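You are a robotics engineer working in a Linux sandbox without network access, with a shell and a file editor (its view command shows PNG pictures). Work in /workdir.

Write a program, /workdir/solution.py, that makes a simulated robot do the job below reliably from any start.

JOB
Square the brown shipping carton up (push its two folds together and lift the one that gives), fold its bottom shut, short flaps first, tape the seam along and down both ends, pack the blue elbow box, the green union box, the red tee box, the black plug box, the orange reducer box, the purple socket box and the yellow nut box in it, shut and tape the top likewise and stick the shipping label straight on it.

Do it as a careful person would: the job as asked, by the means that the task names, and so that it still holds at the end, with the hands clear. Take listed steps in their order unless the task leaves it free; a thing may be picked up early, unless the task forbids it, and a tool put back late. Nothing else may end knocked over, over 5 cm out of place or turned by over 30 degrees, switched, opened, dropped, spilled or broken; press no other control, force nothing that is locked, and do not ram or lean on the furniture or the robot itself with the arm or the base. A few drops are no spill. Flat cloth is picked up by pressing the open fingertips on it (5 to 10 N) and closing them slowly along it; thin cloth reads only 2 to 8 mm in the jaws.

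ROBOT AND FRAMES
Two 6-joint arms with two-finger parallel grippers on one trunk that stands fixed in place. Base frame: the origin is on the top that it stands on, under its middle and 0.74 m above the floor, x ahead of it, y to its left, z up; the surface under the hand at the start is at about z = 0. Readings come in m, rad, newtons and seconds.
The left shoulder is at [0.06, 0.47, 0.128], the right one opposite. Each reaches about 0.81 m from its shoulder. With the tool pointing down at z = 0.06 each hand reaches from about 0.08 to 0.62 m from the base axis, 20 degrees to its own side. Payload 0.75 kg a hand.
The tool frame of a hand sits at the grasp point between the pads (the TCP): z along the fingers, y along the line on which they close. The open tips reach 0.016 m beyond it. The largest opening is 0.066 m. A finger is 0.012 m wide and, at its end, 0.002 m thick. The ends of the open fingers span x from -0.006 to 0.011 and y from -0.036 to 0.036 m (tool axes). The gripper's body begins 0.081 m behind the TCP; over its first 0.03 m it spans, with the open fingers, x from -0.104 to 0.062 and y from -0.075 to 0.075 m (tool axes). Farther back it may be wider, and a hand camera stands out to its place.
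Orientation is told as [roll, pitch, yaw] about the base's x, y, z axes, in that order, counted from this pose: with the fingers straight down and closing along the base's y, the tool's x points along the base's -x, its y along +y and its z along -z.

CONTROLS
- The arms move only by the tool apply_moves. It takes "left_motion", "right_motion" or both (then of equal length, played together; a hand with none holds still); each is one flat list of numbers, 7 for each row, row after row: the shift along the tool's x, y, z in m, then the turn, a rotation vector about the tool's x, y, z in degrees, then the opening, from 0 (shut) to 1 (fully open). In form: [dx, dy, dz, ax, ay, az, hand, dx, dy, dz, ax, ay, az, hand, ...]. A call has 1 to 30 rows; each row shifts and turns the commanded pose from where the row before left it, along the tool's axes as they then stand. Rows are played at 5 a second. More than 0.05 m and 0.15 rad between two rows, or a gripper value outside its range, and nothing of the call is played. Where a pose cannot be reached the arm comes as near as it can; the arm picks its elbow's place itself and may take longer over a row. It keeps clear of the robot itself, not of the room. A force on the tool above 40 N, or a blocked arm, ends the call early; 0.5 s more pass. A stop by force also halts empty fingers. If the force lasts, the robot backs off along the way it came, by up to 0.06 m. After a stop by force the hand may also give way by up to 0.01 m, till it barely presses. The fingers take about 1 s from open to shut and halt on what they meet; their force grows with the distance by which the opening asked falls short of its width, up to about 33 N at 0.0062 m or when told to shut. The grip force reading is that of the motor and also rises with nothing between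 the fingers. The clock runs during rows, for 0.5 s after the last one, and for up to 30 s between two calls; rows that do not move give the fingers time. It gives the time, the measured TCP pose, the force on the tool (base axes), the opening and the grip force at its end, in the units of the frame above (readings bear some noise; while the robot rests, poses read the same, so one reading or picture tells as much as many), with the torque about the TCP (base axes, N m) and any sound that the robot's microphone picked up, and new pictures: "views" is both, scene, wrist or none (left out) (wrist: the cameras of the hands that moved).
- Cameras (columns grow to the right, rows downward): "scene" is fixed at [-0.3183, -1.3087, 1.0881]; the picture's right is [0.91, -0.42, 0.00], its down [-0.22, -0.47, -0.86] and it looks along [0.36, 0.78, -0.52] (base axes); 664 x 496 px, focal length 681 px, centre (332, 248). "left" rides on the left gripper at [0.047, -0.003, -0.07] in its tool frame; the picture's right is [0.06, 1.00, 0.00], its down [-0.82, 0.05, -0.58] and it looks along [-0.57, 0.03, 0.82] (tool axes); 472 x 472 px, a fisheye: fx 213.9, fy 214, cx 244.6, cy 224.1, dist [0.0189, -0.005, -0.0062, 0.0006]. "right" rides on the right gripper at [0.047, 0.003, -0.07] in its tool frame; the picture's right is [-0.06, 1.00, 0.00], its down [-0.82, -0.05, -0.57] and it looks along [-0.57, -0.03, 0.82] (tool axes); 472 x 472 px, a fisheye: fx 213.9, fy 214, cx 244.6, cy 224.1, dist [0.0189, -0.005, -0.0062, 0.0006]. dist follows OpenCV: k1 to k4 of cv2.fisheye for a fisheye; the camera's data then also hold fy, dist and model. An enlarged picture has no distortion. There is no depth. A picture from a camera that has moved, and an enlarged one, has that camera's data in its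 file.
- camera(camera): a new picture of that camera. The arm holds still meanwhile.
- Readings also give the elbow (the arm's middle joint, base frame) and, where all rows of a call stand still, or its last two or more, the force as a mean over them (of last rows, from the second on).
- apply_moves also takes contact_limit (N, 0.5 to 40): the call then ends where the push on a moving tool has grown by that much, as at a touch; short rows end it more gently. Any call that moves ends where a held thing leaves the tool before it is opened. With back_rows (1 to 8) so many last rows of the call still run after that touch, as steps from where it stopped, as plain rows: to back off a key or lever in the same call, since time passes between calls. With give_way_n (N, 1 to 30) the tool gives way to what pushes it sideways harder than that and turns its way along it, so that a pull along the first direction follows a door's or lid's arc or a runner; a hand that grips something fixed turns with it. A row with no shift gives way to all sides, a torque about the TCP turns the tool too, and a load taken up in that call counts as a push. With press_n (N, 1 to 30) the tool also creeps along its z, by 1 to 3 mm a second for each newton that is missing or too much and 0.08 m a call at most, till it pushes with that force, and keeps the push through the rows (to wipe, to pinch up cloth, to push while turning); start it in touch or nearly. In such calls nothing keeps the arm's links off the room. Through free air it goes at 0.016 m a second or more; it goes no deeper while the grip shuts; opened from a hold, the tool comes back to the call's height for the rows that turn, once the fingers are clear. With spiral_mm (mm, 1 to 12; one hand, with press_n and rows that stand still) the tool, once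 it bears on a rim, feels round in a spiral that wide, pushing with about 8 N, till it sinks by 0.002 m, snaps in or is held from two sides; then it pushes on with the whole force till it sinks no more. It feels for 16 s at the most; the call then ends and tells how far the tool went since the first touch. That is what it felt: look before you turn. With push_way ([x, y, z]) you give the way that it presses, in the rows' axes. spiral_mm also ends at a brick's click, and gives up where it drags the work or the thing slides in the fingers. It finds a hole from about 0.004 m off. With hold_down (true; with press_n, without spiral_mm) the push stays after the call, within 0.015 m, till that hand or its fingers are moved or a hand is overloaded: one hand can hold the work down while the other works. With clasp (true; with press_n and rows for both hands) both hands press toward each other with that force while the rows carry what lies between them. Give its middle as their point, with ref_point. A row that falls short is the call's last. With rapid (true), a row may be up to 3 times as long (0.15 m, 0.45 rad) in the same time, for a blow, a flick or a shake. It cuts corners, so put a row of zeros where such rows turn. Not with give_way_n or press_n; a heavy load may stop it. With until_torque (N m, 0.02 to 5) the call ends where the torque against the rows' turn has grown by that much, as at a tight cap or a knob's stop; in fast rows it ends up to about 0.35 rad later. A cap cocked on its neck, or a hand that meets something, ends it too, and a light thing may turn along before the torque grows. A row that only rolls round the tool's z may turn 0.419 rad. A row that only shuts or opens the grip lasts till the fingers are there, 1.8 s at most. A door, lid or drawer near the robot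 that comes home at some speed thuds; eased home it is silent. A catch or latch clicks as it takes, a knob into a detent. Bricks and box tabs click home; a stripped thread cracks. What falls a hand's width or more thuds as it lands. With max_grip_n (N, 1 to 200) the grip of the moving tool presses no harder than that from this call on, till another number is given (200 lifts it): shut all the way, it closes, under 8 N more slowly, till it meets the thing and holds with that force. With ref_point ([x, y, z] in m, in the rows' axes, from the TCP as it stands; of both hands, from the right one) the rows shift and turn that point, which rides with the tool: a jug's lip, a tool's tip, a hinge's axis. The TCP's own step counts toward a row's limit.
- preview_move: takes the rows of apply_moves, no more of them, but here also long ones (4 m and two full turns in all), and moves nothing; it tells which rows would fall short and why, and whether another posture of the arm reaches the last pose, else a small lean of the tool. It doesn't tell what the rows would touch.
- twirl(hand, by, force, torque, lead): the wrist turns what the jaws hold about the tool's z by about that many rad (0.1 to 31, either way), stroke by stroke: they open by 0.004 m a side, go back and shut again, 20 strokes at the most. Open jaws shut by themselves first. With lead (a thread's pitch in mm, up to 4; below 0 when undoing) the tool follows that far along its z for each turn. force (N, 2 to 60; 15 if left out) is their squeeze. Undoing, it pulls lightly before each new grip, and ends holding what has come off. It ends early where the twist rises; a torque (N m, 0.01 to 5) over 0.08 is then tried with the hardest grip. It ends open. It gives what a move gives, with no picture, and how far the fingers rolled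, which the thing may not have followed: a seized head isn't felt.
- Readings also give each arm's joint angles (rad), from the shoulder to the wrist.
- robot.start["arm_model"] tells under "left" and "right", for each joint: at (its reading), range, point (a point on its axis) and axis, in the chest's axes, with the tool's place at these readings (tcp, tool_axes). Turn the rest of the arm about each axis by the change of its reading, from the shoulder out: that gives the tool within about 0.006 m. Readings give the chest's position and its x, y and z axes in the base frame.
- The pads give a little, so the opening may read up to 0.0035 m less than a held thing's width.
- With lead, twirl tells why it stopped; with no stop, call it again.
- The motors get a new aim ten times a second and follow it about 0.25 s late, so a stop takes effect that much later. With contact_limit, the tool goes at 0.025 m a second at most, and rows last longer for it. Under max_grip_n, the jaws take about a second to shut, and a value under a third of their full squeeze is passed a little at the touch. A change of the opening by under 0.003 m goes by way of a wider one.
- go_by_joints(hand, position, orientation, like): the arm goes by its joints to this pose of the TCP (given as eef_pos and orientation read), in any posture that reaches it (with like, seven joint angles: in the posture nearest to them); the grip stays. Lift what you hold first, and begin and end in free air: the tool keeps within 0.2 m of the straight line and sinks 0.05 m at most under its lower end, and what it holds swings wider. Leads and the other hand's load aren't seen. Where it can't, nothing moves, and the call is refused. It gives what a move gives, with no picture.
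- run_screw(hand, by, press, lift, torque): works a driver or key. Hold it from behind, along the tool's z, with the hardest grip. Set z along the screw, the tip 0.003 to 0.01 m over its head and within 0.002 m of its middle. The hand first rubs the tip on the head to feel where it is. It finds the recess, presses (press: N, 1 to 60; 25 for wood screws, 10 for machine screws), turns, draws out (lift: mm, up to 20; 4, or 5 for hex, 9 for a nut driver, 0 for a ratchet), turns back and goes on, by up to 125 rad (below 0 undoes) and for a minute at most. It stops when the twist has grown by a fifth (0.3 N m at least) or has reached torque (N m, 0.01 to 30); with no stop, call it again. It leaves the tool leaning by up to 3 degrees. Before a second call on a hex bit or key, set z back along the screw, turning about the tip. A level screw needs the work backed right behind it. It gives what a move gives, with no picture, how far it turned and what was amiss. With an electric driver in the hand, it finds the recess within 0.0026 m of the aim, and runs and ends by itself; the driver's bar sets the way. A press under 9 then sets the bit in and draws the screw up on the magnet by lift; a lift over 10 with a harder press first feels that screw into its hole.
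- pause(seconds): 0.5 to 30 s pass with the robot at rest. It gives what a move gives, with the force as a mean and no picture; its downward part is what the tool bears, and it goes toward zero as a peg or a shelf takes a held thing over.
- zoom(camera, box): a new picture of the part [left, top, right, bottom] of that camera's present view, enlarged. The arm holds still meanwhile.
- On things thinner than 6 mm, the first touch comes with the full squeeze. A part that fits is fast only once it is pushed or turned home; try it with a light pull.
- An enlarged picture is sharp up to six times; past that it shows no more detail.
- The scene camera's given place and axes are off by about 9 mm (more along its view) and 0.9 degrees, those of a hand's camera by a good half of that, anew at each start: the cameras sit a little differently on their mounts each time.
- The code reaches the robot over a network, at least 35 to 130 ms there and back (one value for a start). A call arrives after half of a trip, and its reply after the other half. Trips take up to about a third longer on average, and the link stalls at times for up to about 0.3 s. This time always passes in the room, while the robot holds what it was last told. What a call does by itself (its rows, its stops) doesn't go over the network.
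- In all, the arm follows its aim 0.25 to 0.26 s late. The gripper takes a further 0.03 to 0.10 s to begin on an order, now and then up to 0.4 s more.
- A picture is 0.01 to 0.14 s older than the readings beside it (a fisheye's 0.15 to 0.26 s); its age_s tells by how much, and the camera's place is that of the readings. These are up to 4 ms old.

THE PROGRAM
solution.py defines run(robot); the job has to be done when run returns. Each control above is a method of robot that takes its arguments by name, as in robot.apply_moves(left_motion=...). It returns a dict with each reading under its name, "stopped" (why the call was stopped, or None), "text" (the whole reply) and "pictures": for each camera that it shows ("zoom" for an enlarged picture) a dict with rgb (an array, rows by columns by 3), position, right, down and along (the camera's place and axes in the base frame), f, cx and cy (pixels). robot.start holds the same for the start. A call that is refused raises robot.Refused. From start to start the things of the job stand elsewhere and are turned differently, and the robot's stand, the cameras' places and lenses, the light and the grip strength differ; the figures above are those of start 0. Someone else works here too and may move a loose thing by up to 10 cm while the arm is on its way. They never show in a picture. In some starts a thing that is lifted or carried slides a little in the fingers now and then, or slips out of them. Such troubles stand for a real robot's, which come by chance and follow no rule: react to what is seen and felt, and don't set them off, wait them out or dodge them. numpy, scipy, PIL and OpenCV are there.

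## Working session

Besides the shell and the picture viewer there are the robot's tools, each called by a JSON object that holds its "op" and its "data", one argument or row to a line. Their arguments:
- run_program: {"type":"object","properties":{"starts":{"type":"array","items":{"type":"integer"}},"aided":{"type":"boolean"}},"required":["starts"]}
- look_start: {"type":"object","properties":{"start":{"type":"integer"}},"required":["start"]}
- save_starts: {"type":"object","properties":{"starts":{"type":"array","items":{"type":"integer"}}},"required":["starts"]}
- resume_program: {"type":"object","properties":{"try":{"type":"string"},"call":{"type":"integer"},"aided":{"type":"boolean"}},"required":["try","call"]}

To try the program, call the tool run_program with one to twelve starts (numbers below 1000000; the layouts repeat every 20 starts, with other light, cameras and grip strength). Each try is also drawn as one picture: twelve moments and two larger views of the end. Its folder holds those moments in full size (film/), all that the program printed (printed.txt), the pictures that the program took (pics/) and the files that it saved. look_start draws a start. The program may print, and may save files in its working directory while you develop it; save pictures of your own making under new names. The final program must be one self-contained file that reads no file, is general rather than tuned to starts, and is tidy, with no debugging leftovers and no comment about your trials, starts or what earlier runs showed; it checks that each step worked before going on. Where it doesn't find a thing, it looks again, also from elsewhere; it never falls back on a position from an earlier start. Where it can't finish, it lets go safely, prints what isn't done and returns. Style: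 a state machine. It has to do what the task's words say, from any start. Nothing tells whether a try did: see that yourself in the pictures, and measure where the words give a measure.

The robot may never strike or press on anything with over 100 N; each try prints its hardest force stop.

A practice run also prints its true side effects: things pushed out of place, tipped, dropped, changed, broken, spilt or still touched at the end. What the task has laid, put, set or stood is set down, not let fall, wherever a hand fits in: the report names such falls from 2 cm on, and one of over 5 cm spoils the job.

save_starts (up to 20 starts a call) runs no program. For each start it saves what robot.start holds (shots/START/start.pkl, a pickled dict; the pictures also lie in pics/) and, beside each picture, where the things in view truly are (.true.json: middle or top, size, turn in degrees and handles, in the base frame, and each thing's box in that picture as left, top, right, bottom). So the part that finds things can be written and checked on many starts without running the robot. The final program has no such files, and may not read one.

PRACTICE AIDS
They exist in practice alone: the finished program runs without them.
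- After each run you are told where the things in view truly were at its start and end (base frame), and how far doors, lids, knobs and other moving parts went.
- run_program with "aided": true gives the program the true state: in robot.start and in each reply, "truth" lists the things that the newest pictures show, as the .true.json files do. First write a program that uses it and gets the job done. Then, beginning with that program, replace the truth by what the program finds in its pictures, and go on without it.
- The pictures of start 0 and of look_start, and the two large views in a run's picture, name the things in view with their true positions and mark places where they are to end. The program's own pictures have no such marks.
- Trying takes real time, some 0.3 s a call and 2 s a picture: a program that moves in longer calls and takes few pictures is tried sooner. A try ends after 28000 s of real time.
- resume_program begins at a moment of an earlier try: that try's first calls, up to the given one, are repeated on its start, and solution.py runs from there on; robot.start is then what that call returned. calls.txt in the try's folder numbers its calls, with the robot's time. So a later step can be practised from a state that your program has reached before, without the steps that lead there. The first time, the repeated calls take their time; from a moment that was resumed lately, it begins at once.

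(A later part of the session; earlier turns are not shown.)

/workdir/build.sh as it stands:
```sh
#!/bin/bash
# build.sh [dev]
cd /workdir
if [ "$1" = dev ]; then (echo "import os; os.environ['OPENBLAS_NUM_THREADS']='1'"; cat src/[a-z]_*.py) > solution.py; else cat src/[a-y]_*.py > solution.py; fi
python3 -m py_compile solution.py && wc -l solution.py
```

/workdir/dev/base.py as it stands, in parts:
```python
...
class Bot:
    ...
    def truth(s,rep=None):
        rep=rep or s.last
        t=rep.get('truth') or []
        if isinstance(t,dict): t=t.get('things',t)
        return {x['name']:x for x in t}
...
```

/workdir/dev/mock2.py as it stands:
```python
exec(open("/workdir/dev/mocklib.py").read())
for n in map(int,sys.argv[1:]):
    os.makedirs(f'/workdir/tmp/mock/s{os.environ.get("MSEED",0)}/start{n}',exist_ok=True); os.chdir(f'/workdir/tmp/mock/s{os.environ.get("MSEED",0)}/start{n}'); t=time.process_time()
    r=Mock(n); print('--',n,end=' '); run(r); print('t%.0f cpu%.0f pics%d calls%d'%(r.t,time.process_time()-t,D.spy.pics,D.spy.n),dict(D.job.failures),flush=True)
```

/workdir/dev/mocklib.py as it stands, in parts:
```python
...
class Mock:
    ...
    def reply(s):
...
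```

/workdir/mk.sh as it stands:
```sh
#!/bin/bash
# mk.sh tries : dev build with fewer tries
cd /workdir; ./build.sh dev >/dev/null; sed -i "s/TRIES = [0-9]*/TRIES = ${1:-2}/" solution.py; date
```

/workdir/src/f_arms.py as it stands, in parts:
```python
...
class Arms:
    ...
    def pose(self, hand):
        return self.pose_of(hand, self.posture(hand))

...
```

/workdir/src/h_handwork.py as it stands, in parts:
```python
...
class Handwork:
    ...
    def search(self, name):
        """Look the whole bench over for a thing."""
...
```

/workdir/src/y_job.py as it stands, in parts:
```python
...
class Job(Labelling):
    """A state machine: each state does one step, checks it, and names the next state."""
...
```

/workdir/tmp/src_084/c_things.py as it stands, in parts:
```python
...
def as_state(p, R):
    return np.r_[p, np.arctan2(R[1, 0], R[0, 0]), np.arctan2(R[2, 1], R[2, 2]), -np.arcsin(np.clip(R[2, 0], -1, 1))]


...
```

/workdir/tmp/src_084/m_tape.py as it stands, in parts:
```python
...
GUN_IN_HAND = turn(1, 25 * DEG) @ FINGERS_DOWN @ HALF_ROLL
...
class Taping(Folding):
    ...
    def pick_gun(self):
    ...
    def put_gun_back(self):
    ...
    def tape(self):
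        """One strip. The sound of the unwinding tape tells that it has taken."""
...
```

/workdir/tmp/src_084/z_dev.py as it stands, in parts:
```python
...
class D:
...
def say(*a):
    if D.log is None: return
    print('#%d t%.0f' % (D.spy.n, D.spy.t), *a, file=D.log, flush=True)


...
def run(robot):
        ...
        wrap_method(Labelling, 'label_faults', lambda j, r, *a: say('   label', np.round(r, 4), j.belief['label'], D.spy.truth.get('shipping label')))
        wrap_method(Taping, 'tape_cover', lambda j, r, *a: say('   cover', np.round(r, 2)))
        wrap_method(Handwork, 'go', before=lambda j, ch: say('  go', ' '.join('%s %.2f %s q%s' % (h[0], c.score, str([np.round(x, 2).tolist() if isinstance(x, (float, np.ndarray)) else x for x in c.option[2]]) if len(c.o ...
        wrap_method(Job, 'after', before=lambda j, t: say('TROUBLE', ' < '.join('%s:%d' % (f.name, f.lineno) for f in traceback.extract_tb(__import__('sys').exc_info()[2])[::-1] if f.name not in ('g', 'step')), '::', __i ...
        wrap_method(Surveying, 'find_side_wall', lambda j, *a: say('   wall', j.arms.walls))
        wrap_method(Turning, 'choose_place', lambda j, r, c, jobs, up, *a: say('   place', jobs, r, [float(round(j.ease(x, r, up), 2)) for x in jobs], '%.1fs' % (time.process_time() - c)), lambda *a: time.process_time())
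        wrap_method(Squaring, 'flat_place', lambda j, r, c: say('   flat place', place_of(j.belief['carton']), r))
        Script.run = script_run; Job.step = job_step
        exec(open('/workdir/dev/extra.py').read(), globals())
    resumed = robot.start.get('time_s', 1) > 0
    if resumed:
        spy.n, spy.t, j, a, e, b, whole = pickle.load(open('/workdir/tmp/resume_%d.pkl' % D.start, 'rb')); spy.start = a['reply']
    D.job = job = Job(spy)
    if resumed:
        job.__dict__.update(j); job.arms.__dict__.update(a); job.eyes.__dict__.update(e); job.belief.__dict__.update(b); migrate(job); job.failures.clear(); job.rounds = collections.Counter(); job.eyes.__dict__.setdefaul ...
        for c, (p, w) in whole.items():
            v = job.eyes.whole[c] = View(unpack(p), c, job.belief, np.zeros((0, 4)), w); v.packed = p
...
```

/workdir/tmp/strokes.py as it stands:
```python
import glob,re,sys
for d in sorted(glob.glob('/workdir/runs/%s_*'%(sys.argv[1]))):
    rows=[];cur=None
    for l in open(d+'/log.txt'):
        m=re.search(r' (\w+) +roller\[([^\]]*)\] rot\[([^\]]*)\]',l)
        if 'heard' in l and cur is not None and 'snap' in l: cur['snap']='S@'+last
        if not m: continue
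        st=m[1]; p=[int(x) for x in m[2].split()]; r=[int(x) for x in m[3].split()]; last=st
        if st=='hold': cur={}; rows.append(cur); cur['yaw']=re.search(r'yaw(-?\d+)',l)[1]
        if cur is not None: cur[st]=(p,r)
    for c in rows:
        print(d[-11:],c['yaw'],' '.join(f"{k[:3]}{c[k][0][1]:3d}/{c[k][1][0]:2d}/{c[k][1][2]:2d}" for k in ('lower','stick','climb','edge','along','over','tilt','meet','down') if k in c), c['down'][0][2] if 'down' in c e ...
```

```bash
cd /workdir && cat tmp/exp.py; grep -n -i "gun\|ROLL" src/c_things.py; python3 tmp/strokes.py 084 | head -40
```

```text
mv('lower', 0.02, at(0.15, 0, 4), at(0.141, -0.052, 16))
arms.heard = ''
mv('touch', 0.008, at(0.122, -0.052, 16, w=-0.004))
for k, (tilt, twist, w) in enumerate(((16, 12, 0.008), (18, 16, 0.016), (20, 22, 0.024))):
    mv('t%d stick' % k, 0.03, at(0.122, -0.052 + 0.004 * k, tilt, twist, w, 3.5), at(0.122, -0.048 + 0.004 * k, tilt, twist, w, 3.5))
    if 'rip' in arms.heard: break
49:    """Axes of a state that begins x, y, z, yaw, roll, pitch."""
58:    """Solids fixed to one another; the state is x, y, z, yaw, roll, pitch."""
135:ROLL, ROLLER = np.array([0.035, 0.0095, 0]), np.array([0.1415, -0.0495, 0])
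136:ROLLER_RADIUS, GUN_WIDTH = 0.012, 0.058
164:MODELS["gun"] = Rigid((cuboid(0.131, 0.022, 0.032, "red"), (-0.088, -0.017, 0)),
165:                      (cylinder(0.053, 0.048, "tape"), ROLL),
166:                      (cylinder(0.037, 0.054, "red"), ROLL),
167:                      (cylinder(ROLLER_RADIUS + 0.001, 0.049, "tape", 12), ROLLER),
168:                      (cylinder(ROLLER_RADIUS - 0.001, 0.052, "black", 12), ROLLER))
170:THINGS = ("carton", "gun", "feeder", "leaflet", *BOXES, "label", "bare feeder")
171:MASS = {"gun": 0.35, **dict.fromkeys(BOXES, 0.05)}
174:CARRIED_BALLS["gun"] = np.array([[-0.138, -0.017, 0, 0.02], [-0.1, -0.017, 0, 0.02],
175:                                 *([*(ROLL + 0.024 * heading(azimuth)), 0.038] for azimuth in range(0, 360, 72)),
176:                                 [0.1, -0.025, 0, 0.028], *([*ROLLER[:2], z, 0.013] for z in (-0.016, 0.016))])
084_start20 -36 low  1/ 0/ 1 sti  2/ 0/ 0 cli  5/ 1/ 2 edg -4/ 4/-1 alo -2/ 3/-1 ove -3/ 2/ 0 til -1/-2/ 0 mee -2/-1/ 0 dow -3/-1/ 0 -39 S@off
084_start20 -50 low -1/ 0/ 2 sti  2/ 0/ 0 cli 11/ 3/ 2 edg  4/ 5/-1 alo -2/ 4/-1 ove -6/ 3/ 0 til -4/-1/ 1 mee -3/ 0/ 2 dow -4/ 1/ 3 -39 S@off
084_start22 -40 low  0/-1/ 2 sti  3/ 0/ 0 cli 11/ 2/ 2 edg -1/ 5/ 0 alo -1/ 4/ 0 ove -4/ 3/ 0 til -7/-2/ 1 mee -9/-2/ 1 dow-10/-2/ 1 -42 S@off
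084_start22 -45 low -1/ 0/ 2 sti  2/ 0/ 1 cli  8/ 2/ 3 edg  0/ 4/ 1 alo -5/ 4/ 1 ove-10/ 4/ 2 til-13/-2/ 2 mee-10/-1/ 3 dow-15/ 0/ 4 -43 S@off
084_start23 -54 low  2/ 0/ 3 sti  5/ 1/ 0 cli  8/ 2/ 2 edg -1/ 4/ 0 alo -4/ 3/ 0 ove -7/ 2/-1 til -1/ 0/ 1 mee -4/-1/ 1 dow -4/ 0/ 2 -39 S@off
084_start23 -63 low -2/ 1/ 2 sti  2/ 1/ 0 cli  6/ 3/ 2 edg -4/ 4/ 0 alo -6/ 4/ 0 ove -9/ 3/ 0 til -4/ 1/ 1  S@tilt
084_start30 -46 low  1/ 0/ 3 sti  3/ 1/ 0 cli 10/ 3/ 1 edg -2/ 5/-1 alo  2/ 5/-1 ove -2/ 3/ 0 til -2/-1/ 0 mee -2/-1/ 1 dow -3/-1/ 0 -42 S@off
084_start30 -49 low -4/ 0/ 2 sti -2/ 0/ 0 cli  7/ 2/ 2 edg -1/ 4/ 0 alo -4/ 4/ 0 ove -7/ 3/ 0 til -3/ 0/ 1 mee -5/ 0/ 1 dow -5/ 1/ 2 -35 S@off
084_start31 -37 low -1/ 0/ 2 sti  3/ 1/-1 cli  8/ 2/ 2 edg -3/ 5/-1 alo -1/ 4/ 0 ove -2/ 3/-1 til -1/-1/-1 mee -1/-1/ 0 dow -2/-1/ 3 -45 S@off
084_start31 -49 low  0/ 0/ 1 sti 24/ 5/-10 cli 21/ 6/ 1 edg 13/ 8/-1 alo 12/ 8/ 0 ove  8/ 6/ 0 til  5/ 1/ 1 mee  6/ 2/ 2 dow  5/ 2/ 5 -46 S@off
084_start31 -49 low -1/ 0/ 2 sti -4/-1/ 4 cli 19/ 5/ 3 edg 14/ 9/ 0 alo 14/ 8/-1 ove  8/ 6/ 1 til  7/ 1/ 1 mee  5/ 2/ 1 dow  5/ 2/ 5 -50 S@off
084_start32 -35 low  3/-1/ 2 sti  7/ 0/ 0 cli 13/ 1/ 2 edg  1/ 3/ 1 alo  4/ 4/-1 ove  2/ 2/ 1 til  4/ 0/ 2 mee  1/-1/ 2 dow  2/ 0/ 2 -31 S@off
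084_start32 -55 low  2/ 0/ 3 sti  6/ 1/-1 cli 22/ 6/ 1 edg 15/ 8/ 0 alo 12/ 8/-1 ove  6/ 6/ 0 til  7/ 3/ 3  S@tilt
084_start33 -47 low -1/ 0/ 2 sti  5/ 1/ 0 cli 12/ 3/ 1 edg  2/ 5/-1 alo  1/ 4/ 0 ove  1/ 3/ 0 til  9/ 1/ 1 mee  7/ 0/ 1 dow  6/ 1/ 2 -33 S@off
084_start33 -50 low  1/ 1/ 2 sti  7/ 2/ 0 cli 23/ 7/ 1 edg 12/ 8/ 0 alo 11/ 8/-1 ove  7/ 6/ 0 til 16/ 5/ 1 mee 13/ 4/ 2 dow 13/ 5/ 4 -33 S@off
084_start34 -42 low -2/-1/ 2 sti  1/-1/ 0 cli  6/ 1/ 2 edg -6/ 3/ 0 alo -5/ 2/ 0 ove -9/ 1/ 0 til -7/-3/ 1 mee -6/-2/ 0 dow -8/-2/ 0 -41 S@off
084_start34 -50 low -2/-1/ 3 sti  7/ 1/ 0 cli 15/ 3/ 2 edg  7/ 5/ 0 alo  4/ 5/-1 ove  1/ 3/ 1 til  1/ 0/ 3 mee  2/ 0/ 2 dow  0/ 1/ 3 -39 S@off
084_start35 -42 low -2/-1/ 3 sti  1/ 0/ 0 cli  6/ 1/ 2 edg -7/ 3/ 0 alo -2/ 3/ 0 ove -4/ 1/-1 til -1/-2/ 0 mee -2/-2/ 0 dow -3/-2/ 1 -40 S@off
084_start38 -43 low  4/ 0/ 2 sti  8/ 2/-1 cli 11/ 2/ 1 edg  0/ 5/-1 alo  1/ 4/-1 ove -1/ 3/-1 til -3/-2/ 1 mee -5/-1/ 0 dow -7/-2/ 5 -49 S@off
084_start38 -49 low 27/ 7/ 3 sti 28/ 8/-4  
084_start38 -49 low 29/ 8/ 3 sti 28/ 8/-4  
084_start38 -49 low 29/ 8/ 2 sti 27/ 8/-4  
084_start38 -49 low 27/ 8/ 2 sti 26/ 8/-4  
084_start39 -41 low  3/ 0/ 2 sti  2/ 0/ 1 cli  9/ 2/ 1 edg -4/ 4/ 1 alo -4/ 3/-1 ove-10/ 1/ 0 til-12/-4/ 1 mee-12/-3/ 0 dow-14/-3/ 0 -42 S@off
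084_start39 -56 low -2/ 0/ 3 sti  4/ 1/ 0 cli 23/ 7/ 1 edg 16/ 9/ 0 alo 15/10/-1 ove 27/13/ 1 til 25/ 9/ 4  S@aside
6:- leaflet: tape tails ~5cm down both ends; label lies on one long flap, long side along seam
7-- unreachable row => robot's commanded pose is reset silently -> always check with own IK
8-## dev
9-- dev/base.py = experiment lib; cat dev/base.py dev/eN.py > solution.py ; dev/mont.py out cols scale files
10-- commanded pose persists across calls; after force stop "commanded pose is now the measured one". z stiffness ~2.7N/mm. Leaning fingers sliding forward on table jam (keep 3mm clear).
11-- joint lag model (mrad, meas-cmd): j0 +-4; shoulder down -4.3+1.0tau, up 11.1+4.7tau; elbow -6.5+.83tau / 1.2+3.8tau; wrist +-5 (implemented in motion layer)
12-- true-vs-read error = arm base pose err (1-2deg, ~1cm) + joint offsets(1-3deg) + cam mount(5-10mm) + play; plan: self-calibrate on flat carton with wrist pics (dev/a2.py,a3.py, data runs/005_start{12,7,14}/cal.pkl)
13-- each run_program start costs ~1.7k tokens of reply: print little, save logs to files
14-- truth in replies is live (for things seen in newest pictures), no new picture needed. Bot2.mv has lag compensation (err ~1mm).
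15-## Squaring findings (start 4)
16-- hinges at inner surfaces: A(left fold) z=.004, C(right fold) z=.009; A-B .22, B-C .15; flat at 2deg = near dead centre. Flat pushers (vertical fingers) never open it (27N). Left closed wedge (lean 35, tool y along push, tip on table) + right flat pusher + lifting 4cm pops at ~24N. lateral stiffness ~0.7N/mm. force stop at 40N reading (incl ~10N friction)
17-## Gun (context 2)
18-- gripped at x'=-0.07 from above it pivots about tool y (gravity torque too big). handle 0.024 thick.
--
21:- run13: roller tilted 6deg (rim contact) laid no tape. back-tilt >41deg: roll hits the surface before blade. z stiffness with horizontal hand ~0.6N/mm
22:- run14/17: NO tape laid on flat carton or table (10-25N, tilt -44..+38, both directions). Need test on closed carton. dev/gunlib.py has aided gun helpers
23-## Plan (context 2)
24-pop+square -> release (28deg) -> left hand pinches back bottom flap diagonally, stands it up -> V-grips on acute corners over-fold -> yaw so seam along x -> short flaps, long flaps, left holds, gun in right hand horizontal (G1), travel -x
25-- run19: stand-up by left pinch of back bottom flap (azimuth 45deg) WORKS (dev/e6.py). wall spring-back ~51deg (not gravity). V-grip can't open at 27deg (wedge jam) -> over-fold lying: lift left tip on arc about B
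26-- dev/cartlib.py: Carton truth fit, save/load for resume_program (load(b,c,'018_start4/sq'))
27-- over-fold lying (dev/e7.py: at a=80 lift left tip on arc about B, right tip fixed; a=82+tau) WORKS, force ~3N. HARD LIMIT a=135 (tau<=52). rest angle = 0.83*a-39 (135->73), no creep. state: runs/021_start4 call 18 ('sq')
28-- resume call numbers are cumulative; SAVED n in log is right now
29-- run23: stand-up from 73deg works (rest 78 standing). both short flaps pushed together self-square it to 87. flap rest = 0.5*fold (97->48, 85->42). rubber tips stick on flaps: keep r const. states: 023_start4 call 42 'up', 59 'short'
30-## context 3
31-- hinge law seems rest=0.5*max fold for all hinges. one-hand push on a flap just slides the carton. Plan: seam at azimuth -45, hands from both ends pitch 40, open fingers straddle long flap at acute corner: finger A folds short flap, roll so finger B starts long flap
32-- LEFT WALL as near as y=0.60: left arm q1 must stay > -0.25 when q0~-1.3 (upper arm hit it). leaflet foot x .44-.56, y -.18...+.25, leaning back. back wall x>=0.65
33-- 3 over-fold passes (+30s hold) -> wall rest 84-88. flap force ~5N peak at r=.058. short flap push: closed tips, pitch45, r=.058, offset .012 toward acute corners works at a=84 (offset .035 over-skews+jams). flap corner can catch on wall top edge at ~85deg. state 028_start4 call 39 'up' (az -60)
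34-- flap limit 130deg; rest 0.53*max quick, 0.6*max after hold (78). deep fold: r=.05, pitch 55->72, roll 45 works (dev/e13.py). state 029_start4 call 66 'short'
--
--
67:- far wall: tilt 8 + wrist twist till 'rip'; near wall: run 071 path gets over the edge but tail 20mm; run 072 (s=-0.112 at tilt 55) sticks on the top edge. check_tape (tint) written
68-## ctx 12/13
69-- gun stroke needs elbow q2>~1.15 (friction reads as >40 N otherwise); a stop resets BOTH hands' commands. Job has recover/give_up states. Run 080 (aided, starts 0-9): 5 and 8 reached the end.
```

```bash
cd /workdir && cat > tmp/twists.py <<'EOF'
import glob,re,sys,os
for r in sorted(glob.glob('/workdir/runs/08[34]_start*'))+sorted(glob.glob('/workdir/runs/%s_start*'%(sys.argv[1] if len(sys.argv)>1 else 'zz'))):
    out=[];cur=None
    for l in open(r+'/log.txt'):
        if '===== tape' in l: cur=[];out.append(cur)
        elif '=====' in l: cur=None
        elif cur is not None:
            m=re.search(r' (stick|touch) roller\[\s*(\S+)\s+(\S+)\s+(\S+)\] rot\[\s*(\S+)\s+(\S+)\s+(\S+)\] r\[\s*(\S+)\s+(\S+)\s+(\S+)\] w(\d+)',l)
            if m: cur.append('%s s%s z%s t%s w%s'%(m[1][0],m[2],m[4],m[6],m[11]))
            if 'rip' in l and not any('RIP' in c for c in cur): cur.append('RIP')
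    print(os.path.basename(r))
    for c in out: print('    ',' | '.join(c))
EOF
python3 tmp/twists.py
```

```text
083_start10
     t s127 z-48 t-9 w22 | RIP | s s126 z-49 t-8 w22
083_start11
     t s128 z-45 t-10 w22 | s s126 z-46 t-8 w22 | RIP | s s128 z-47 t-8 w23
083_start12
     t s127 z-49 t-8 w22 | s s127 z-48 t-8 w22 | RIP | s s127 z-50 t-7 w24
083_start13
083_start14
     t s128 z-44 t-10 w22 | s s128 z-45 t-8 w22 | RIP | s s128 z-46 t-8 w23
     t s128 z-43 t-9 w22 | s s129 z-44 t-9 w23 | s s127 z-46 t-8 w24 | RIP | s s110 z-40 t0 w24
083_start15
     t s128 z-44 t-9 w22 | RIP | s s129 z-44 t-8 w22
083_start16
     t s126 z-47 t-9 w22 | RIP | s s126 z-47 t-7 w22
     t s127 z-42 t-9 w22 | RIP | s s127 z-45 t-7 w22
083_start17
     RIP | t s128 z-47 t-9 w22 | s s127 z-49 t-8 w22
     t s128 z-46 t-9 w22 | RIP | s s127 z-48 t-8 w22
083_start18
     t s126 z-48 t-8 w22 | RIP | s s126 z-46 t-7 w22
083_start19
     t s126 z-44 t-9 w22 | RIP | s s126 z-44 t-7 w22
084_start20
     t s127 z-45 t-9 w22 | RIP | s s127 z-42 t-8 w22
     t s128 z-46 t-9 w22 | RIP | s s127 z-38 t-8 w22
084_start21
084_start22
     t s127 z-48 t-8 w21 | RIP | s s128 z-45 t-7 w22
     t s127 z-43 t-9 w22 | RIP | s s127 z-39 t-6 w22
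084_start23
     t s127 z-44 t-9 w22 | RIP | s s125 z-42 t-7 w22
     t s126 z-40 t-9 w22 | RIP | s s127 z-40 t-8 w22
084_start30
     t s128 z-48 t-9 w22 | RIP | s s128 z-42 t-8 w22
     t s127 z-43 t-9 w22 | RIP | s s127 z-39 t-8 w22
084_start31
     t s127 z-46 t-9 w22 | s s129 z-42 t-8 w22 | RIP | s s128 z-43 t-8 w23
     t s127 z-43 t-9 w22 | s s127 z-41 t-8 w22 | RIP | s s109 z-32 t0 w23
     t s126 z-45 t-9 w22 | s s128 z-46 t-8 w22 | RIP | s s106 z-37 t1 w23
084_start32
     t s127 z-46 t-9 w22 | RIP | s s128 z-41 t-7 w22
     t s128 z-40 t-10 w22 | RIP | s s127 z-40 t-9 w22
084_start33
     RIP | t s127 z-46 t-9 w22 | s s128 z-38 t-8 w22
     t s127 z-35 t-9 w21 | RIP | s s126 z-35 t-8 w22
084_start34
     t s127 z-44 t-9 w22 | RIP | s s127 z-41 t-8 w23
     t s126 z-44 t-9 w22 | RIP | s s126 z-42 t-8 w22
084_start35
     t s128 z-43 t-9 w22 | RIP | s s128 z-38 t-8 w22
084_start38
     t s129 z-46 t-10 w22 | s s129 z-42 t-10 w23 | s s127 z-42 t-9 w23 | RIP | s s127 z-41 t-9 w25
     t s126 z-42 t-9 w22 | s s126 z-39 t-8 w22 | s s106 z-29 t1 w23 | s s127 z-35 t-8 w24 | s s127 z-35 t-7 w25 | s s127 z-37 t-7 w27 | s s127 z-37 t-6 w28 | t s125 z-50 t-9 w21
     t s126 z-44 t-9 w22 | s s127 z-42 t-8 w23 | s s107 z-32 t0 w23 | s s108 z-31 t1 w24 | s s110 z-33 t1 w26 | s s126 z-41 t-7 w27 | s s126 z-43 t-7 w28 | t s126 z-52 t-9 w22
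     t s127 z-44 t-9 w22 | s s127 z-42 t-8 w23 | s s128 z-41 t-8 w23 | s s109 z-34 t0 w24 | s s127 z-39 t-8 w26 | s s126 z-39 t-7 w27 | s s125 z-39 t-6 w28 | t s125 z-50 t-9 w22
     t s127 z-44 t-9 w22 | s s128 z-40 t-8 w22 | s s108 z-32 t1 w23 | s s111 z-33 t0 w24 | s s126 z-38 t-7 w25 | s s125 z-38 t-6 w26 | s s126 z-39 t-6 w28 | t s125 z-51 t-8 w22
084_start39
     t s128 z-45 t-10 w22 | RIP | s s129 z-42 t-9 w22
     t s127 z-41 t-9 w22 | RIP | s s128 z-41 t-8 w22
```

```bash
cd /workdir && ls runs/084_start38/ck_* | xargs -n1 basename | tr '\n' ' '; grep -n "GUN_GRIP\|GUN_HELD" src/*.py dev/mocklib.py | cut -c1-170
```

```text
ck_047_make_room.pkl ck_122_recover.pkl ck_125_make_room.pkl ck_148_square.pkl ck_181_stand_up.pkl ck_197_fold.pkl ck_213_fold.pkl ck_233_fold.pkl ck_247_fold.pkl ck_247_take_gun.pkl ck_260_tape.pkl ck_286_return_gun.pkl ck_296_check_tape.pkl ck_301_turn_over.pkl ck_316_splay.pkl ck_316_turn_over.pkl ck_329_pack.pkl ck_345_pack.pkl ck_359_pack.pkl ck_375_pack.pkl ck_391_pack.pkl ck_408_pack.pkl ck_424_pack.pkl ck_440_pack.pkl ck_456_fold.pkl ck_456_pack.pkl ck_468_fold.pkl ck_483_fold.pkl ck_503_fold.pkl ck_517_fold.pkl ck_517_take_gun.pkl ck_530_tape.pkl ck_549_recover.pkl ck_549_return_gun.pkl ck_567_fold.pkl ck_567_take_gun.pkl ck_580_tape.pkl ck_598_recover.pkl ck_598_return_gun.pkl ck_616_fold.pkl ck_616_take_gun.pkl ck_629_tape.pkl ck_648_recover.pkl ck_648_return_gun.pkl ck_661_fold.pkl ck_661_take_gun.pkl ck_674_tape.pkl ck_693_give_up.pkl ck_693_recover.pkl ck_712_done.pkl src/m_tape.py:3:GUN_GRIP, GUN_OPENING, HANDLE = np.array([-0.053, -0.017, 0]), 0.046, 0.024
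src/m_tape.py:5:GUN_HELD = as_state(-GUN_IN_HAND.T @ GUN_GRIP, GUN_IN_HAND.T)
src/m_tape.py:28:        first, G = p + G @ (GUN_GRIP - shy), turn(2, turned * DEG) @ G
src/m_tape.py:33:                "lift": [Pose(p + G @ GUN_GRIP, G @ GUN_IN_HAND, 0.0)
src/m_tape.py:34:                         for p, G in gun_rising(point - G @ GUN_GRIP, G, swivel, toward)]}
src/m_tape.py:43:            belief["gun"][:], belief.holder["gun"] = GUN_HELD, "right"
src/m_tape.py:58:        belief.set("gun", GUN_HELD, [0.003, 0.0005, 0.002, 0.004, 0.01, 0.01])
src/m_tape.py:72:            down = [Pose(p + G @ (nose + turn(1, droop * DEG) @ (GUN_GRIP - nose)) + 0.002 * Z, G @ GUN_IN_HAND, 0.0)
src/n_turning.py:76:                belief["gun"][:], belief.holder["gun"] = GUN_HELD, "right"
```

```bash
cd /workdir && cat > dev/extra.py <<'EOF'
def _do(self):
    global GUN_GRIP, GUN_HELD
    self.put_gun_back()
    GUN_GRIP = np.array([-0.053, -0.017, 0]) + 0.008 * GUN_IN_HAND[:, 2]
    say('grip', GUN_GRIP)
    GUN_HELD = as_state(-GUN_IN_HAND.T @ GUN_GRIP, GUN_IN_HAND.T)
    self.pick_gun()
    say('grasp', self.arms.reply['right_grasp_force'])
    try: self.tape()
    except Trouble as t: say('FAILED', t)
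    return 'done'
Job.do_tape = _do
EOF
python3 - <<'EOF'
exec(open('/workdir/dev/head.py').read())
print(GUN_IN_HAND)
EOF
ls -la tmp/resume_38.pkl; ./mk.sh 2
```

```text
[[ 0.906  0.    -0.423]
 [ 0.    -1.     0.   ]
 [-0.423  0.    -0.906]]
-rw-r--r-- 1 agent agent 1349067 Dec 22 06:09 tmp/resume_38.pkl
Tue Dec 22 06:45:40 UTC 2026
```

{"op": "resume_program", "data": {
  "try": "084_start38",
  "call": 530,
  "aided": true
}}

```text
start 38: the program ran to its end; ended at 986 s after 24 calls; force stops 0; side effects: oc gun is still touched; picture: runs/088_start38/film.png
truly, at the start (base frame, m): brown shipping carton middle [0.332, 0.102, 0.002], turned -83.0 degrees; blue elbow box middle [0.578, 0.381, 0.018], turned -113.0 degrees; brown shipping carton inside top [0.287, 0.096, 0.079], turned -83.0 degrees; green union box middle [0.096, 0.302, 0.018], turned -29.0 degrees; red tee box middle [0.288, 0.373, 0.018], turned -111.0 degrees; black plug box middle [0.376, 0.433, 0.018], turned 132.0 degrees; orange reducer box middle [0.237, 0.264, 0.018], turned 14.0 degrees; purple socket box middle [0.242, 0.517, 0.018], turned -142.0 degrees; yellow nut box middle [0.378, 0.3, 0.018], turned 43.0 degrees; shipping label middle [0.33, -0.223, 0.075], turned -85.0 degrees; red tape gun middle [0.465, -0.431, 0.029], turned -5.0 degrees; label feeder middle [0.356, -0.221, 0.038], turned -85.0 degrees; brown shipping carton left wall middle [0.327, 0.137, 0.008], turned to 2.0 degrees (shut 90.0, open 0.0); brown shipping carton left bottom flap middle [0.243, 0.126, 0.008], turned to 0.0 degrees (shut 90.0, open 0.0); brown shipping carton left top flap middle [0.412, 0.147, 0.008], turned to 0.0 degrees (shut 90.0, open 0.0); brown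 shipping carton front bottom flap middle [0.243, 0.091, 0.002], turned to 0.0 degrees (shut 90.0, open 0.0)
truly, at the end (base frame, m): brown shipping carton middle [0.405, 0.05, 0.052], turned -49.0 degrees; orange reducer box middle [0.34, -0.045, 0.06], turned 40.0 degrees; purple socket box middle [0.303, -0.01, 0.06], turned -139.0 degrees; yellow nut box middle [0.357, 0.038, 0.06], turned -139.0 degrees; shipping label middle [0.33, -0.223, 0.075], turned -85.0 degrees; brown shipping carton front top flap middle [0.381, 0.03, 0.126], turned to 52.8 degrees (shut 90.0, open 0.0); red tape gun middle [0.463, -0.435, 0.201], turned -100.0 degrees; brown shipping carton left top flap middle [0.301, 0.054, 0.1], turned to 88.7 degrees (shut 90.0, open 0.0); brown shipping carton back top flap middle [0.315, -0.035, 0.126], turned to 52.8 degrees (shut 90.0, open 0.0); brown shipping carton right top flap middle [0.395, -0.059, 0.1], turned to 88.7 degrees (shut 90.0, open 0.0); brown shipping carton left wall middle [0.275, 0.082, 0.052], turned to 87.6 degrees (shut 90.0, open 0.0); brown shipping carton right wall middle [0.421, -0.087, 0.052], turned to 87.6 degrees (shut 90.0, open 0.0); carton leaflet middle [0.603, 0.069, 0.133], turned -91.0 degrees; brown shipping carton back wall middle [0.292, -0.055, 0.052], turned to 92.4 degrees (shut 90.0, open 0.0); brown shipping carton back bottom flap middle [0.321, -0.03, 0.002], turned to 90.0 degrees (shut 90.0, open 0.0); label feeder middle [0.356, -0.221, 0.038], turned -85.0 degrees
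truly, parts that move: brown shipping carton left wall turns from 90 (shut) to 0 (open) degrees: 2 at the start, 2 to 87.6 on the way, 87.6 at the end; brown shipping carton left bottom flap turns from 90 (shut) to 0 (open) degrees: 0 at the start, 0 to 0 on the way, 0 at the end; brown shipping carton left top flap turns from 90 (shut) to 0 (open) degrees: 0 at the start, 0 to 88.7 on the way, 88.7 at the end; brown shipping carton front bottom flap turns from 90 (shut) to 0 (open) degrees: 0 at the start, 0 to 90 on the way, 90 at the end; brown shipping carton front top flap turns from 90 (shut) to 0 (open) degrees: 52.8 at the start, 52.8 to 52.8 on the way, 52.8 at the end; brown shipping carton back top flap turns from 90 (shut) to 0 (open) degrees: 52.8 at the start, 52.8 to 52.8 on the way, 52.8 at the end; brown shipping carton right top flap turns from 90 (shut) to 0 (open) degrees: 88.7 at the start, 88.7 to 88.7 on the way, 88.7 at the end; brown shipping carton right wall turns from 90 (shut) to 0 (open) degrees: 87.6 at the start, 87.6 to 87.6 on the way, 87.6 at the end
Not done: tape the top, stick the label on straight and flat
```

```bash
cd /workdir && cut -c1-230 runs/088_start38/log.txt | tail -40
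```

```text
#530 t943 ===== tape cpu 1 pics 0 real 0
#530 t943   go r 0.39 [-8, -80, 0] q[-0.4  0.3  1.8  1.4  1.8 -2.1]
#533 t944 look rs 0.2s car 160/164 gun 29/50[,6,-5,-4] 
#533 t944       carton [356  -2  53] [-50   0   0] sk92 up[53 88 53 86] | TRUE [349  -2  52] yaw-49.0 tilt90 a88 bB90 bT53 fT53 lT89 rT89
#535 t944 look rs 0.1s car 167/170 gun 41/54[,6,-4,-2] 
#535 t944       carton [356  -2  53] [-50   0   0] sk92 up[53 88 53 86] | TRUE [349  -2  52] yaw-49.0 tilt90 a88 bB90 bT53 fT53 lT89 rT89
#537 t954    down roller[ 548 -155  -76] rot[-49 -95  95] r[-2 -2  1] w22 TRUE [349  -2  52] yaw-49.0 tilt90 a88 bB90 bT53 fT53 lT89 rT89
#538 t955    open  r[-1 -2  1] w46 TRUE [349  -2  52] yaw-49.0 tilt90 a88 bB90 bT53 fT53 lT89 rT89
#539 t957    leave  r[-3 -3  0] w46 TRUE [349  -2  52] yaw-49.0 tilt90 a88 bB90 bT53 fT53 lT89 rT89
#541 t957 look rs 0.2s car 179/187 
#541 t957       carton [356  -2  53] [-49   0   0] sk92 up[53 88 53 86] | TRUE [349  -2  52] yaw-49.0 tilt90 a88 bB90 bT53 fB90 fT53 lT89 rT89
#541 t957 grip [-0.056 -0.017 -0.007]
#541 t957   go r 0.94  q[ 0.1 -0.6  2.3 -0.   1.   0. ]
#545 t964 look rs 0.1s car 185/190 
#545 t964       carton [356  -2  53] [-50   0   0] sk92 up[53 88 53 86] | TRUE [349  -2  52] yaw-49.0 tilt90 a88 bB90 bT53 fT53 lT89 rT89
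#545 t964   go r 1.02 [-4, -80, 0] q[-0.   0.4  1.4  0.1  1.7 -2.9]
#549 t971 look rs 0.2s car 183/191 
#549 t971       carton [356  -2  53] [-50   0   0] sk92 up[53 88 53 86] | TRUE [349  -2  52] yaw-49.0 tilt90 a88 bB90 bT53 fB90 fT53 lT89 rT89
#550 t973    down  r[1 0 5] w45 TRUE [349  -2  52] yaw-49.0 tilt90 a88 bB90 bT53 fB90 fT53 lT89 rT89
#551 t975    straighten  r[-3  2  4] w34 TRUE [349  -2  52] yaw-49.0 tilt90 a88 bT53 fB90 fT53 lT89 rT89
#554 t986    lift roller[ 393 -256  -40] rot[-16  -6  40] r[-4 -2 -1] w22 TRUE [349  -2  52] yaw-49.0 tilt90 a88 bB90 bT53 fB90 fT53 lT89 rT89
#554 t986 grasp 21.8
#554 t986 FAILED the right arm has no way to do this
#554 t986 END cpu 2 pics 10 real 60 {}
```

```bash
cd /workdir && grep -h -A3 "===== take_gun" -A12 runs/084_start{38,31,20,22}/log.txt | grep " down " | cut -c1-60; sed -i 's/global GUN_GRIP, GUN_HELD/global GUN_GRIP, GUN_HELD, SHOULDER_TORQUE; SHOULDER_TORQUE = 11.6/' dev/extra.py && python3 - <<'EOF'
s=open('/workdir/dev/extra.py').read()
s=s.replace("    try: self.tape()","    say('truth', D.spy.truth['red tape gun'], self.belief.pose('gun'))\n    try: self.tape()")
open('/workdir/dev/extra.py','w').write(s)
EOF
./mk.sh 2
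```

```text
#256 t452    down  r[0 2 2] w46 TRUE [324 -12 127] yaw-43.0 
#526 t930    down  r[-1 -1  1] w46 TRUE None yaw-49.0 tilt90
#576 t1053    down  r[0 0 1] w45 TRUE [349  -3  52] yaw-49.0
#625 t1166    down  r[ 0 -1  0] w45 TRUE [349  -3  52] yaw-4
#670 t1262    down  r[-1 -1  0] w46 TRUE [349  -3  52] yaw-4
#233 t444    down  r[-1 -1  0] w46 TRUE [331 -25 127] yaw-37
#488 t928    down  r[ 1 -1  3] w46 TRUE None yaw-49.0 tilt90
#544 t1051    down  r[ 0 -1  0] w46 TRUE None yaw-49.0 tilt9
#297 t547    down  r[-1  1  2] w46 TRUE [296   8 127] yaw-36
#548 t1012    down  r[0 0 2] w46 TRUE None yaw-50.0 tilt90 a
#255 t455    down  r[ 1 -3  1] w46 TRUE [342 -10 127] yaw-40
#534 t960    down  r[ 3 -4  3] w46 TRUE None yaw-45.0 tilt90
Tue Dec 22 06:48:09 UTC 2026
```

{"op": "resume_program", "data": {
  "try": "084_start38",
  "call": 530,
  "aided": true
}}

```text
start 38: the program ran to its end; ended at 1050 s after 55 calls; force stops 0; side effects: oc gun is still touched; picture: runs/089_start38/film.png
truly, at the start (base frame, m): brown shipping carton middle [0.332, 0.102, 0.002], turned -83.0 degrees; blue elbow box middle [0.578, 0.381, 0.018], turned -113.0 degrees; brown shipping carton inside top [0.287, 0.096, 0.079], turned -83.0 degrees; green union box middle [0.096, 0.302, 0.018], turned -29.0 degrees; red tee box middle [0.288, 0.373, 0.018], turned -111.0 degrees; black plug box middle [0.376, 0.433, 0.018], turned 132.0 degrees; orange reducer box middle [0.237, 0.264, 0.018], turned 14.0 degrees; purple socket box middle [0.242, 0.517, 0.018], turned -142.0 degrees; yellow nut box middle [0.378, 0.3, 0.018], turned 43.0 degrees; shipping label middle [0.33, -0.223, 0.075], turned -85.0 degrees; red tape gun middle [0.465, -0.431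, 0.029], turned -5.0 degrees; label feeder middle [0.356, -0.221, 0.038], turned -85.0 degrees; brown shipping carton left wall middle [0.327, 0.137, 0.008], turned to 2.0 degrees (shut 90.0, open 0.0); brown shipping carton left bottom flap middle [0.243, 0.126, 0.008], turned to 0.0 degrees (shut 90.0, open 0.0); brown shipping carton left top flap middle [0.412, 0.147, 0.008], turned to 0.0 degrees (shut 90.0, open 0.0); brown shipping carton front bottom flap middle [0.243, 0.091, 0.002], turned to 0.0 degrees (shut 90.0, open 0.0)
truly, at the end (base frame, m): brown shipping carton middle [0.405, 0.05, 0.052], turned -49.0 degrees; blue elbow box middle [0.342, -0.047, 0.024], turned 43.0 degrees; brown shipping carton inside top [0.346, 0.0, 0.008], turned -49.0 degrees; green union box middle [0.392, 0.001, 0.024], turned -138.0 degrees; orange reducer box middle [0.339, -0.044, 0.06], turned 41.0 degrees; purple socket box middle [0.303, -0.011, 0.06], turned -138.0 degrees; yellow nut box middle [0.357, 0.038, 0.06], turned -139.0 degrees; shipping label middle [0.33, -0.223, 0.075], turned -85.0 degrees; brown shipping carton front top flap middle [0.376, 0.025, 0.103], turned to 90.3 degrees (shut 90.0, open 0.0); red tape gun middle [0.347, 0.013, 0.327], turned 61.0 degrees; brown shipping carton right top flap middle [0.395, -0.059, 0.099], turned to 90.0 degrees (shut 90.0, open 0.0); brown shipping carton left top flap middle [0.301, 0.054, 0.099], turned to 90.0 degrees (shut 90.0, open 0.0); brown shipping carton back top flap middle [0.321, -0.03, 0.103], turned to 90.2 degrees (shut 90.0, open 0.0); brown shipping carton front bottom flap middle [0.376, 0.025, 0.002], turned to 90.0 degrees (shut 90.0, open 0.0); brown shipping carton right wall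 middle [0.421, -0.087, 0.052], turned to 87.6 degrees (shut 90.0, open 0.0); carton leaflet middle [0.603, 0.069, 0.133], turned -91.0 degrees
truly, parts that move: brown shipping carton left wall turns from 90 (shut) to 0 (open) degrees: 2 at the start, 2 to 87.6 on the way, 87.6 at the end; brown shipping carton left bottom flap turns from 90 (shut) to 0 (open) degrees: 0 at the start, 0 to 0 on the way, 0 at the end; brown shipping carton left top flap turns from 90 (shut) to 0 (open) degrees: 0 at the start, 0 to 90 on the way, 90 at the end; brown shipping carton front bottom flap turns from 90 (shut) to 0 (open) degrees: 0 at the start, 0 to 90 on the way, 90 at the end; brown shipping carton front top flap turns from 90 (shut) to 0 (open) degrees: 52.8 at the start, 52.8 to 90.3 on the way, 90.3 at the end; brown shipping carton back top flap turns from 90 (shut) to 0 (open) degrees: 52.8 at the start, 52.8 to 90.3 on the way, 90.2 at the end; brown shipping carton right top flap turns from 90 (shut) to 0 (open) degrees: 88.7 at the start, 88.7 to 90 on the way, 90 at the end; brown shipping carton right wall turns from 90 (shut) to 0 (open) degrees: 87.6 at the start, 87.6 to 87.6 on the way, 87.6 at the end
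Not done: tape the top, stick the label on straight and flat
```

```bash
cd /workdir && cut -c1-170 runs/089_start38/log.txt | tail -n +18
```

```text
#549 t970       carton [356  -2  53] [-49   0   0] sk92 up[53 88 53 86] | TRUE [349  -2  52] yaw-49.0 tilt90 a88 bB90 bT53 fB90 fT53 lT89 rT89
#550 t973    down  r[ 0 -1  5] w45 TRUE [349  -2  52] yaw-49.0 tilt90 a88 bB90 bT53 fB90 fT53 lT89 rT89
#551 t975    straighten  r[-3  1  4] w34 TRUE [349  -2  52] yaw-49.0 tilt90 a88 bB90 bT53 fB90 fT53 lT89 rT89
#554 t986    lift roller[ 387 -251  -42] rot[-13  -5  42] r[-3 -3 -1] w22 TRUE [349  -2  52] yaw-49.0 tilt90 a88 bB90 bT53 fB90 fT53 lT89 rT89
#554 t986 grasp 22.5
#554 t986 truth {'name': 'red tape gun', 'centre': [0.463, -0.433, 0.2], 'size': [0.307, 0.125, 0.058], 'yaw': -99.0, 'tilt': 76, 'foot_top_z': [0.044, 0.356], 'handles':
       [-0.44 , -0.141, -0.887],
       [-0.896, -0.005,  0.445]]))
#554 t986   go l 0.98 [0, 0, -50, 45] q[-1.   0.3  1.3  0.1  1.  -0.2] r 0.79 [14] q[ 0.6  0.1  1.9 -0.2 -0.9  0.2]
#561 t1002 look rls 0.3s car 245/250 gun 113/158[,8,-1,0] 
#561 t1002       carton [356  -2  53] [-50   0   0] sk92 up[53 88 53 83] | TRUE [349  -2  52] yaw-49.0 tilt90 a88 bB90 bT53 fT53 lT89 rT89
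#561 t1002   go l 1.00 [0, 0, -50, 45] q[-1.   0.3  1.3  0.1  1.  -0.2] r 0.74 [14] q[ 0.6 -0.   1.9 -0.3 -0.5  0.3]
#565 t1004 look rls 0.2s car 245/251 gun 110/157[,7,-1,0] 
#565 t1004       carton [356  -2  53] [-50   0   0] sk92 up[53 88 53 83] | TRUE [349  -2  52] yaw-49.0 tilt90 a88 bT53 fT53 lT89 rT89
#566 t1008    hold roller[172   1  75] rot[0 0 2] l[ 0 -1 11] w39 TRUE [349  -2  52] yaw-49.0 tilt90 a88 bB90 bT90 fB90 fT90 lT90 rT90
#567 t1010    lower roller[140   0 -43] rot[ 0 -7  1] r[ 1 -2 -4] w22 TRUE [349  -2  52] yaw-49.0 tilt90 a88 bB90 bT90 fB90 fT90 lT90 rT90
#568 t1012    touch roller[126   0 -42] rot[ 0 -9  1] r[ 2 -4 -2] w22 TRUE [349  -2  52] yaw-49.0 tilt90 a88 bB90 bT90 fB90 fT90 lT90 rT90
#569 t1013    stick roller[127   5 -40] rot[ 1 -8  0] r[ 4 -4 -2] w23 TRUE [349  -2  52] yaw-49.0 tilt90 a88 bB90 bT90 fB90 fT90 lT90 rT90
#570 t1014    stick roller[108  25 -32] rot[  5   0 -10] r[ 4 -5  0] w24 TRUE [349  -2  52] yaw-49.0 tilt90 a88 bB90 bT90 fB90 fT90 lT90 rT90
#571 t1015    stick roller[127  14 -38] rot[ 4 -8 -1] r[ 5 -6  1] w25 TRUE [349  -2  52] yaw-49.0 tilt90 a88 bB90 bT90 fB90 fT90 lT90 rT90
#572 t1016     apply_moves   heard: rip
#572 t1016    stick roller[127  16 -37] rot[ 4 -8  0] r[ 5 -5  3] w26 TRUE [349  -2  52] yaw-49.0 tilt90 a88 bB90 bT90 fB90 fT90 lT90 rT90
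#573 t1018    climb roller[115  20  19] rot[ 5 -3  2] r[ 1 -1  0] w22 TRUE [349  -2  52] yaw-49.0 tilt90 a88 bB90 bT90 fB90 fT90 lT90 rT90
#574 t1021     apply_moves   heard: snap, rip
#574 t1021    edge roller[73 16 14] rot[ 8  2 -1] r[ 1 -4 17] w22 TRUE [349  -2  52] yaw-49.0 tilt90 a88 bB90 bT90 fB90 fT90 lT90 rT90
#575 t1024    aside roller[68 10 13] rot[ 8  2 -1] l[ 0  2 -3] w0 TRUE None yaw-49.0 tilt90 a88 bT90 fB90 fT90 lT90 rT90
#576 t1028     apply_moves   heard: rip, rip, rip
#576 t1028    along roller[-85  11  13] rot[ 8  2 -2] r[ 3 -5 17] w22 TRUE None yaw-49.0 tilt90 a88 bT90 fB90 fT90 lT90 rT90
#577 t1031    anchor roller[-87  10  13] rot[ 8  2 -1] l[ 1 -3 18] w0 TRUE None yaw-49.0 tilt90 a88 bT90 fB90 fT90 lT90 rB90 rT90
#578 t1035    over roller[-111   10   13] rot[  8 -20   0] r[ 3 -4 18] w22 TRUE None yaw-49.0 tilt90 a88 bT90 fB90 fT90 lT90 rB90 rT90
#579 t1038    tilt roller[-149    7  -12] rot[  3 -35   3] r[ 2  0 -5] w22 TRUE None yaw-49.0 tilt90 a88 bT90 fB90 fT90 lT90 rB90 rT90
#580 t1040    meet roller[-131    4  -23] rot[  3 -48   2] r[ 0  0 -3] w22 TRUE None yaw-49.0 tilt90 a88 bT90 fB90 fT90 lT90 rB90 rT90
#581 t1043     apply_moves   heard: snap, rip, snap, rip
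#581 t1043    down roller[-132    5  -52] rot[  3 -49   7] r[-9  1  0] w28 TRUE None yaw-49.0 tilt90 a88 bT90 fB90 fT90 lT90 rB90 rT90
#582 t1044    off roller[-168   10  -63] rot[  4 -38   5] r[ 2 -1 -5] w28 TRUE None yaw-49.0 tilt90 a88 bT90 fB90 fT90 lT90 rB90 rT90
#583 t1048     apply_moves   heard: snap
#583 t1048    tear roller[-129   15   73] rot[ 5 -1  1] r[ 3  0 -4] w22 TRUE None yaw-49.0 tilt90 a88 bT90 fB90 fT90 lT90 rB90 rT90
#584 t1048       snap tear TRUE None yaw-49.0 tilt90 a88 bT90 fB90 fT90 lT90 rB90 rT90
#585 t1050    leave roller[-71  18  83] rot[ 6  2 -1] l[-1  2 -3] w0 r[ 2  1 -4] w22 TRUE None yaw-49.0 tilt90 a88 bT90 fB90 fT90 lT90 rT90
#585 t1050 END cpu 4 pics 17 real 176 {}
```

```bash
cd /workdir && ls runs/089_start38/looks runs/089_start38/film; grep -h -c snap runs/084_start*/log.txt; for s in 20 22 30 31 33 34 38; do grep -h "heard" -A1 runs/084_start$s/log.txt | grep -A1 "snap" | grep -v "^--" | cut -c1-60 | tr '\n' ';'; echo; done
```

```text
runs/089_start38/film:
00_940s.png
01_940s.png
02_994s.png
03_994s.png
04_994s.png
05_994s.png
06_1049s.png
07_1049s.png
08_1049s.png
09_1049s.png
10_1050s.png
11_1050s.png

runs/089_start38/looks:
533.pkl
533_r.jpg
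533_s.jpg
535.pkl
535_r.jpg
535_s.jpg
541.pkl
541_r.jpg
541_s.jpg
545.pkl
545_r.jpg
545_s.jpg
549.pkl
549_r.jpg
549_s.jpg
561.pkl
561_l.jpg
561_r.jpg
561_s.jpg
565.pkl
565_l.jpg
565_r.jpg
565_s.jpg
584_tear.jpg
8
0
8
3
8
5
3
8
8
2
2
3
#320 t606     apply_moves   heard: snap;#320 t606    tear roller[-124    7   80] rot[ 0 -2  1] r[ 2 ;#571 t1069     apply_moves   heard: snap;#571 t1069    tear roller[-122    4   83] rot[ 2 -3  0] r[ 0;
#279 t519     apply_moves   heard: snap;#279 t519    tear roller[-123   11   78] rot[ 2 -3  1] r[ 1 ;#558 t1024     apply_moves   heard: snap;#558 t1024    tear roller[-114   -1   81] rot[ 1 -5  2] r[ 3;
#238 t475     apply_moves   heard: snap;#238 t475    tear roller[-136   13   81] rot[1 0 1] r[ 2  3 ;#497 t926     apply_moves   heard: snap;#497 t926    tear roller[-130    5   84] rot[2 0 1] r[ 2  1 ;
#258 t510     apply_moves   heard: snap;#258 t510    tear roller[-122   13   76] rot[ 2 -3  0] r[ 1 ;#520 t1008     apply_moves   heard: snap;#525 t1023 look rs 0.2s car 31/35 gun 162/212[3,3,0] fee 88/;#563 t1093     apply_moves   heard: snap, rip, rip, rip;#563 t1093    along roller[-78  14  13] rot[ 8  2 -1] r[ 2 -;#581 t1128     apply_moves STOP stopped in row 8 (right hand;#582 t1129     apply_moves STOP stopped in row 4 (right hand;
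#244 t479     apply_moves   heard: snap;#244 t479    tear roller[-125   16   83] rot[ 2 -2  1] r[ 1 ;#525 t961     apply_moves   heard: snap;#525 t961    tear roller[-114   21   84] rot[ 6 -3  0] r[ 2 ;
#293 t590     apply_moves   heard: snap;#293 t590    tear roller[-121    6   79] rot[ 0 -4  1] r[ 3 ;#549 t1069     apply_moves   heard: snap;#549 t1069    tear roller[-125   12   82] rot[ 3 -2  1] r[ 1;
#284 t526     apply_moves   heard: snap;#284 t526    tear roller[-125    8   75] rot[ 1 -2  0] r[ 1 ;
```

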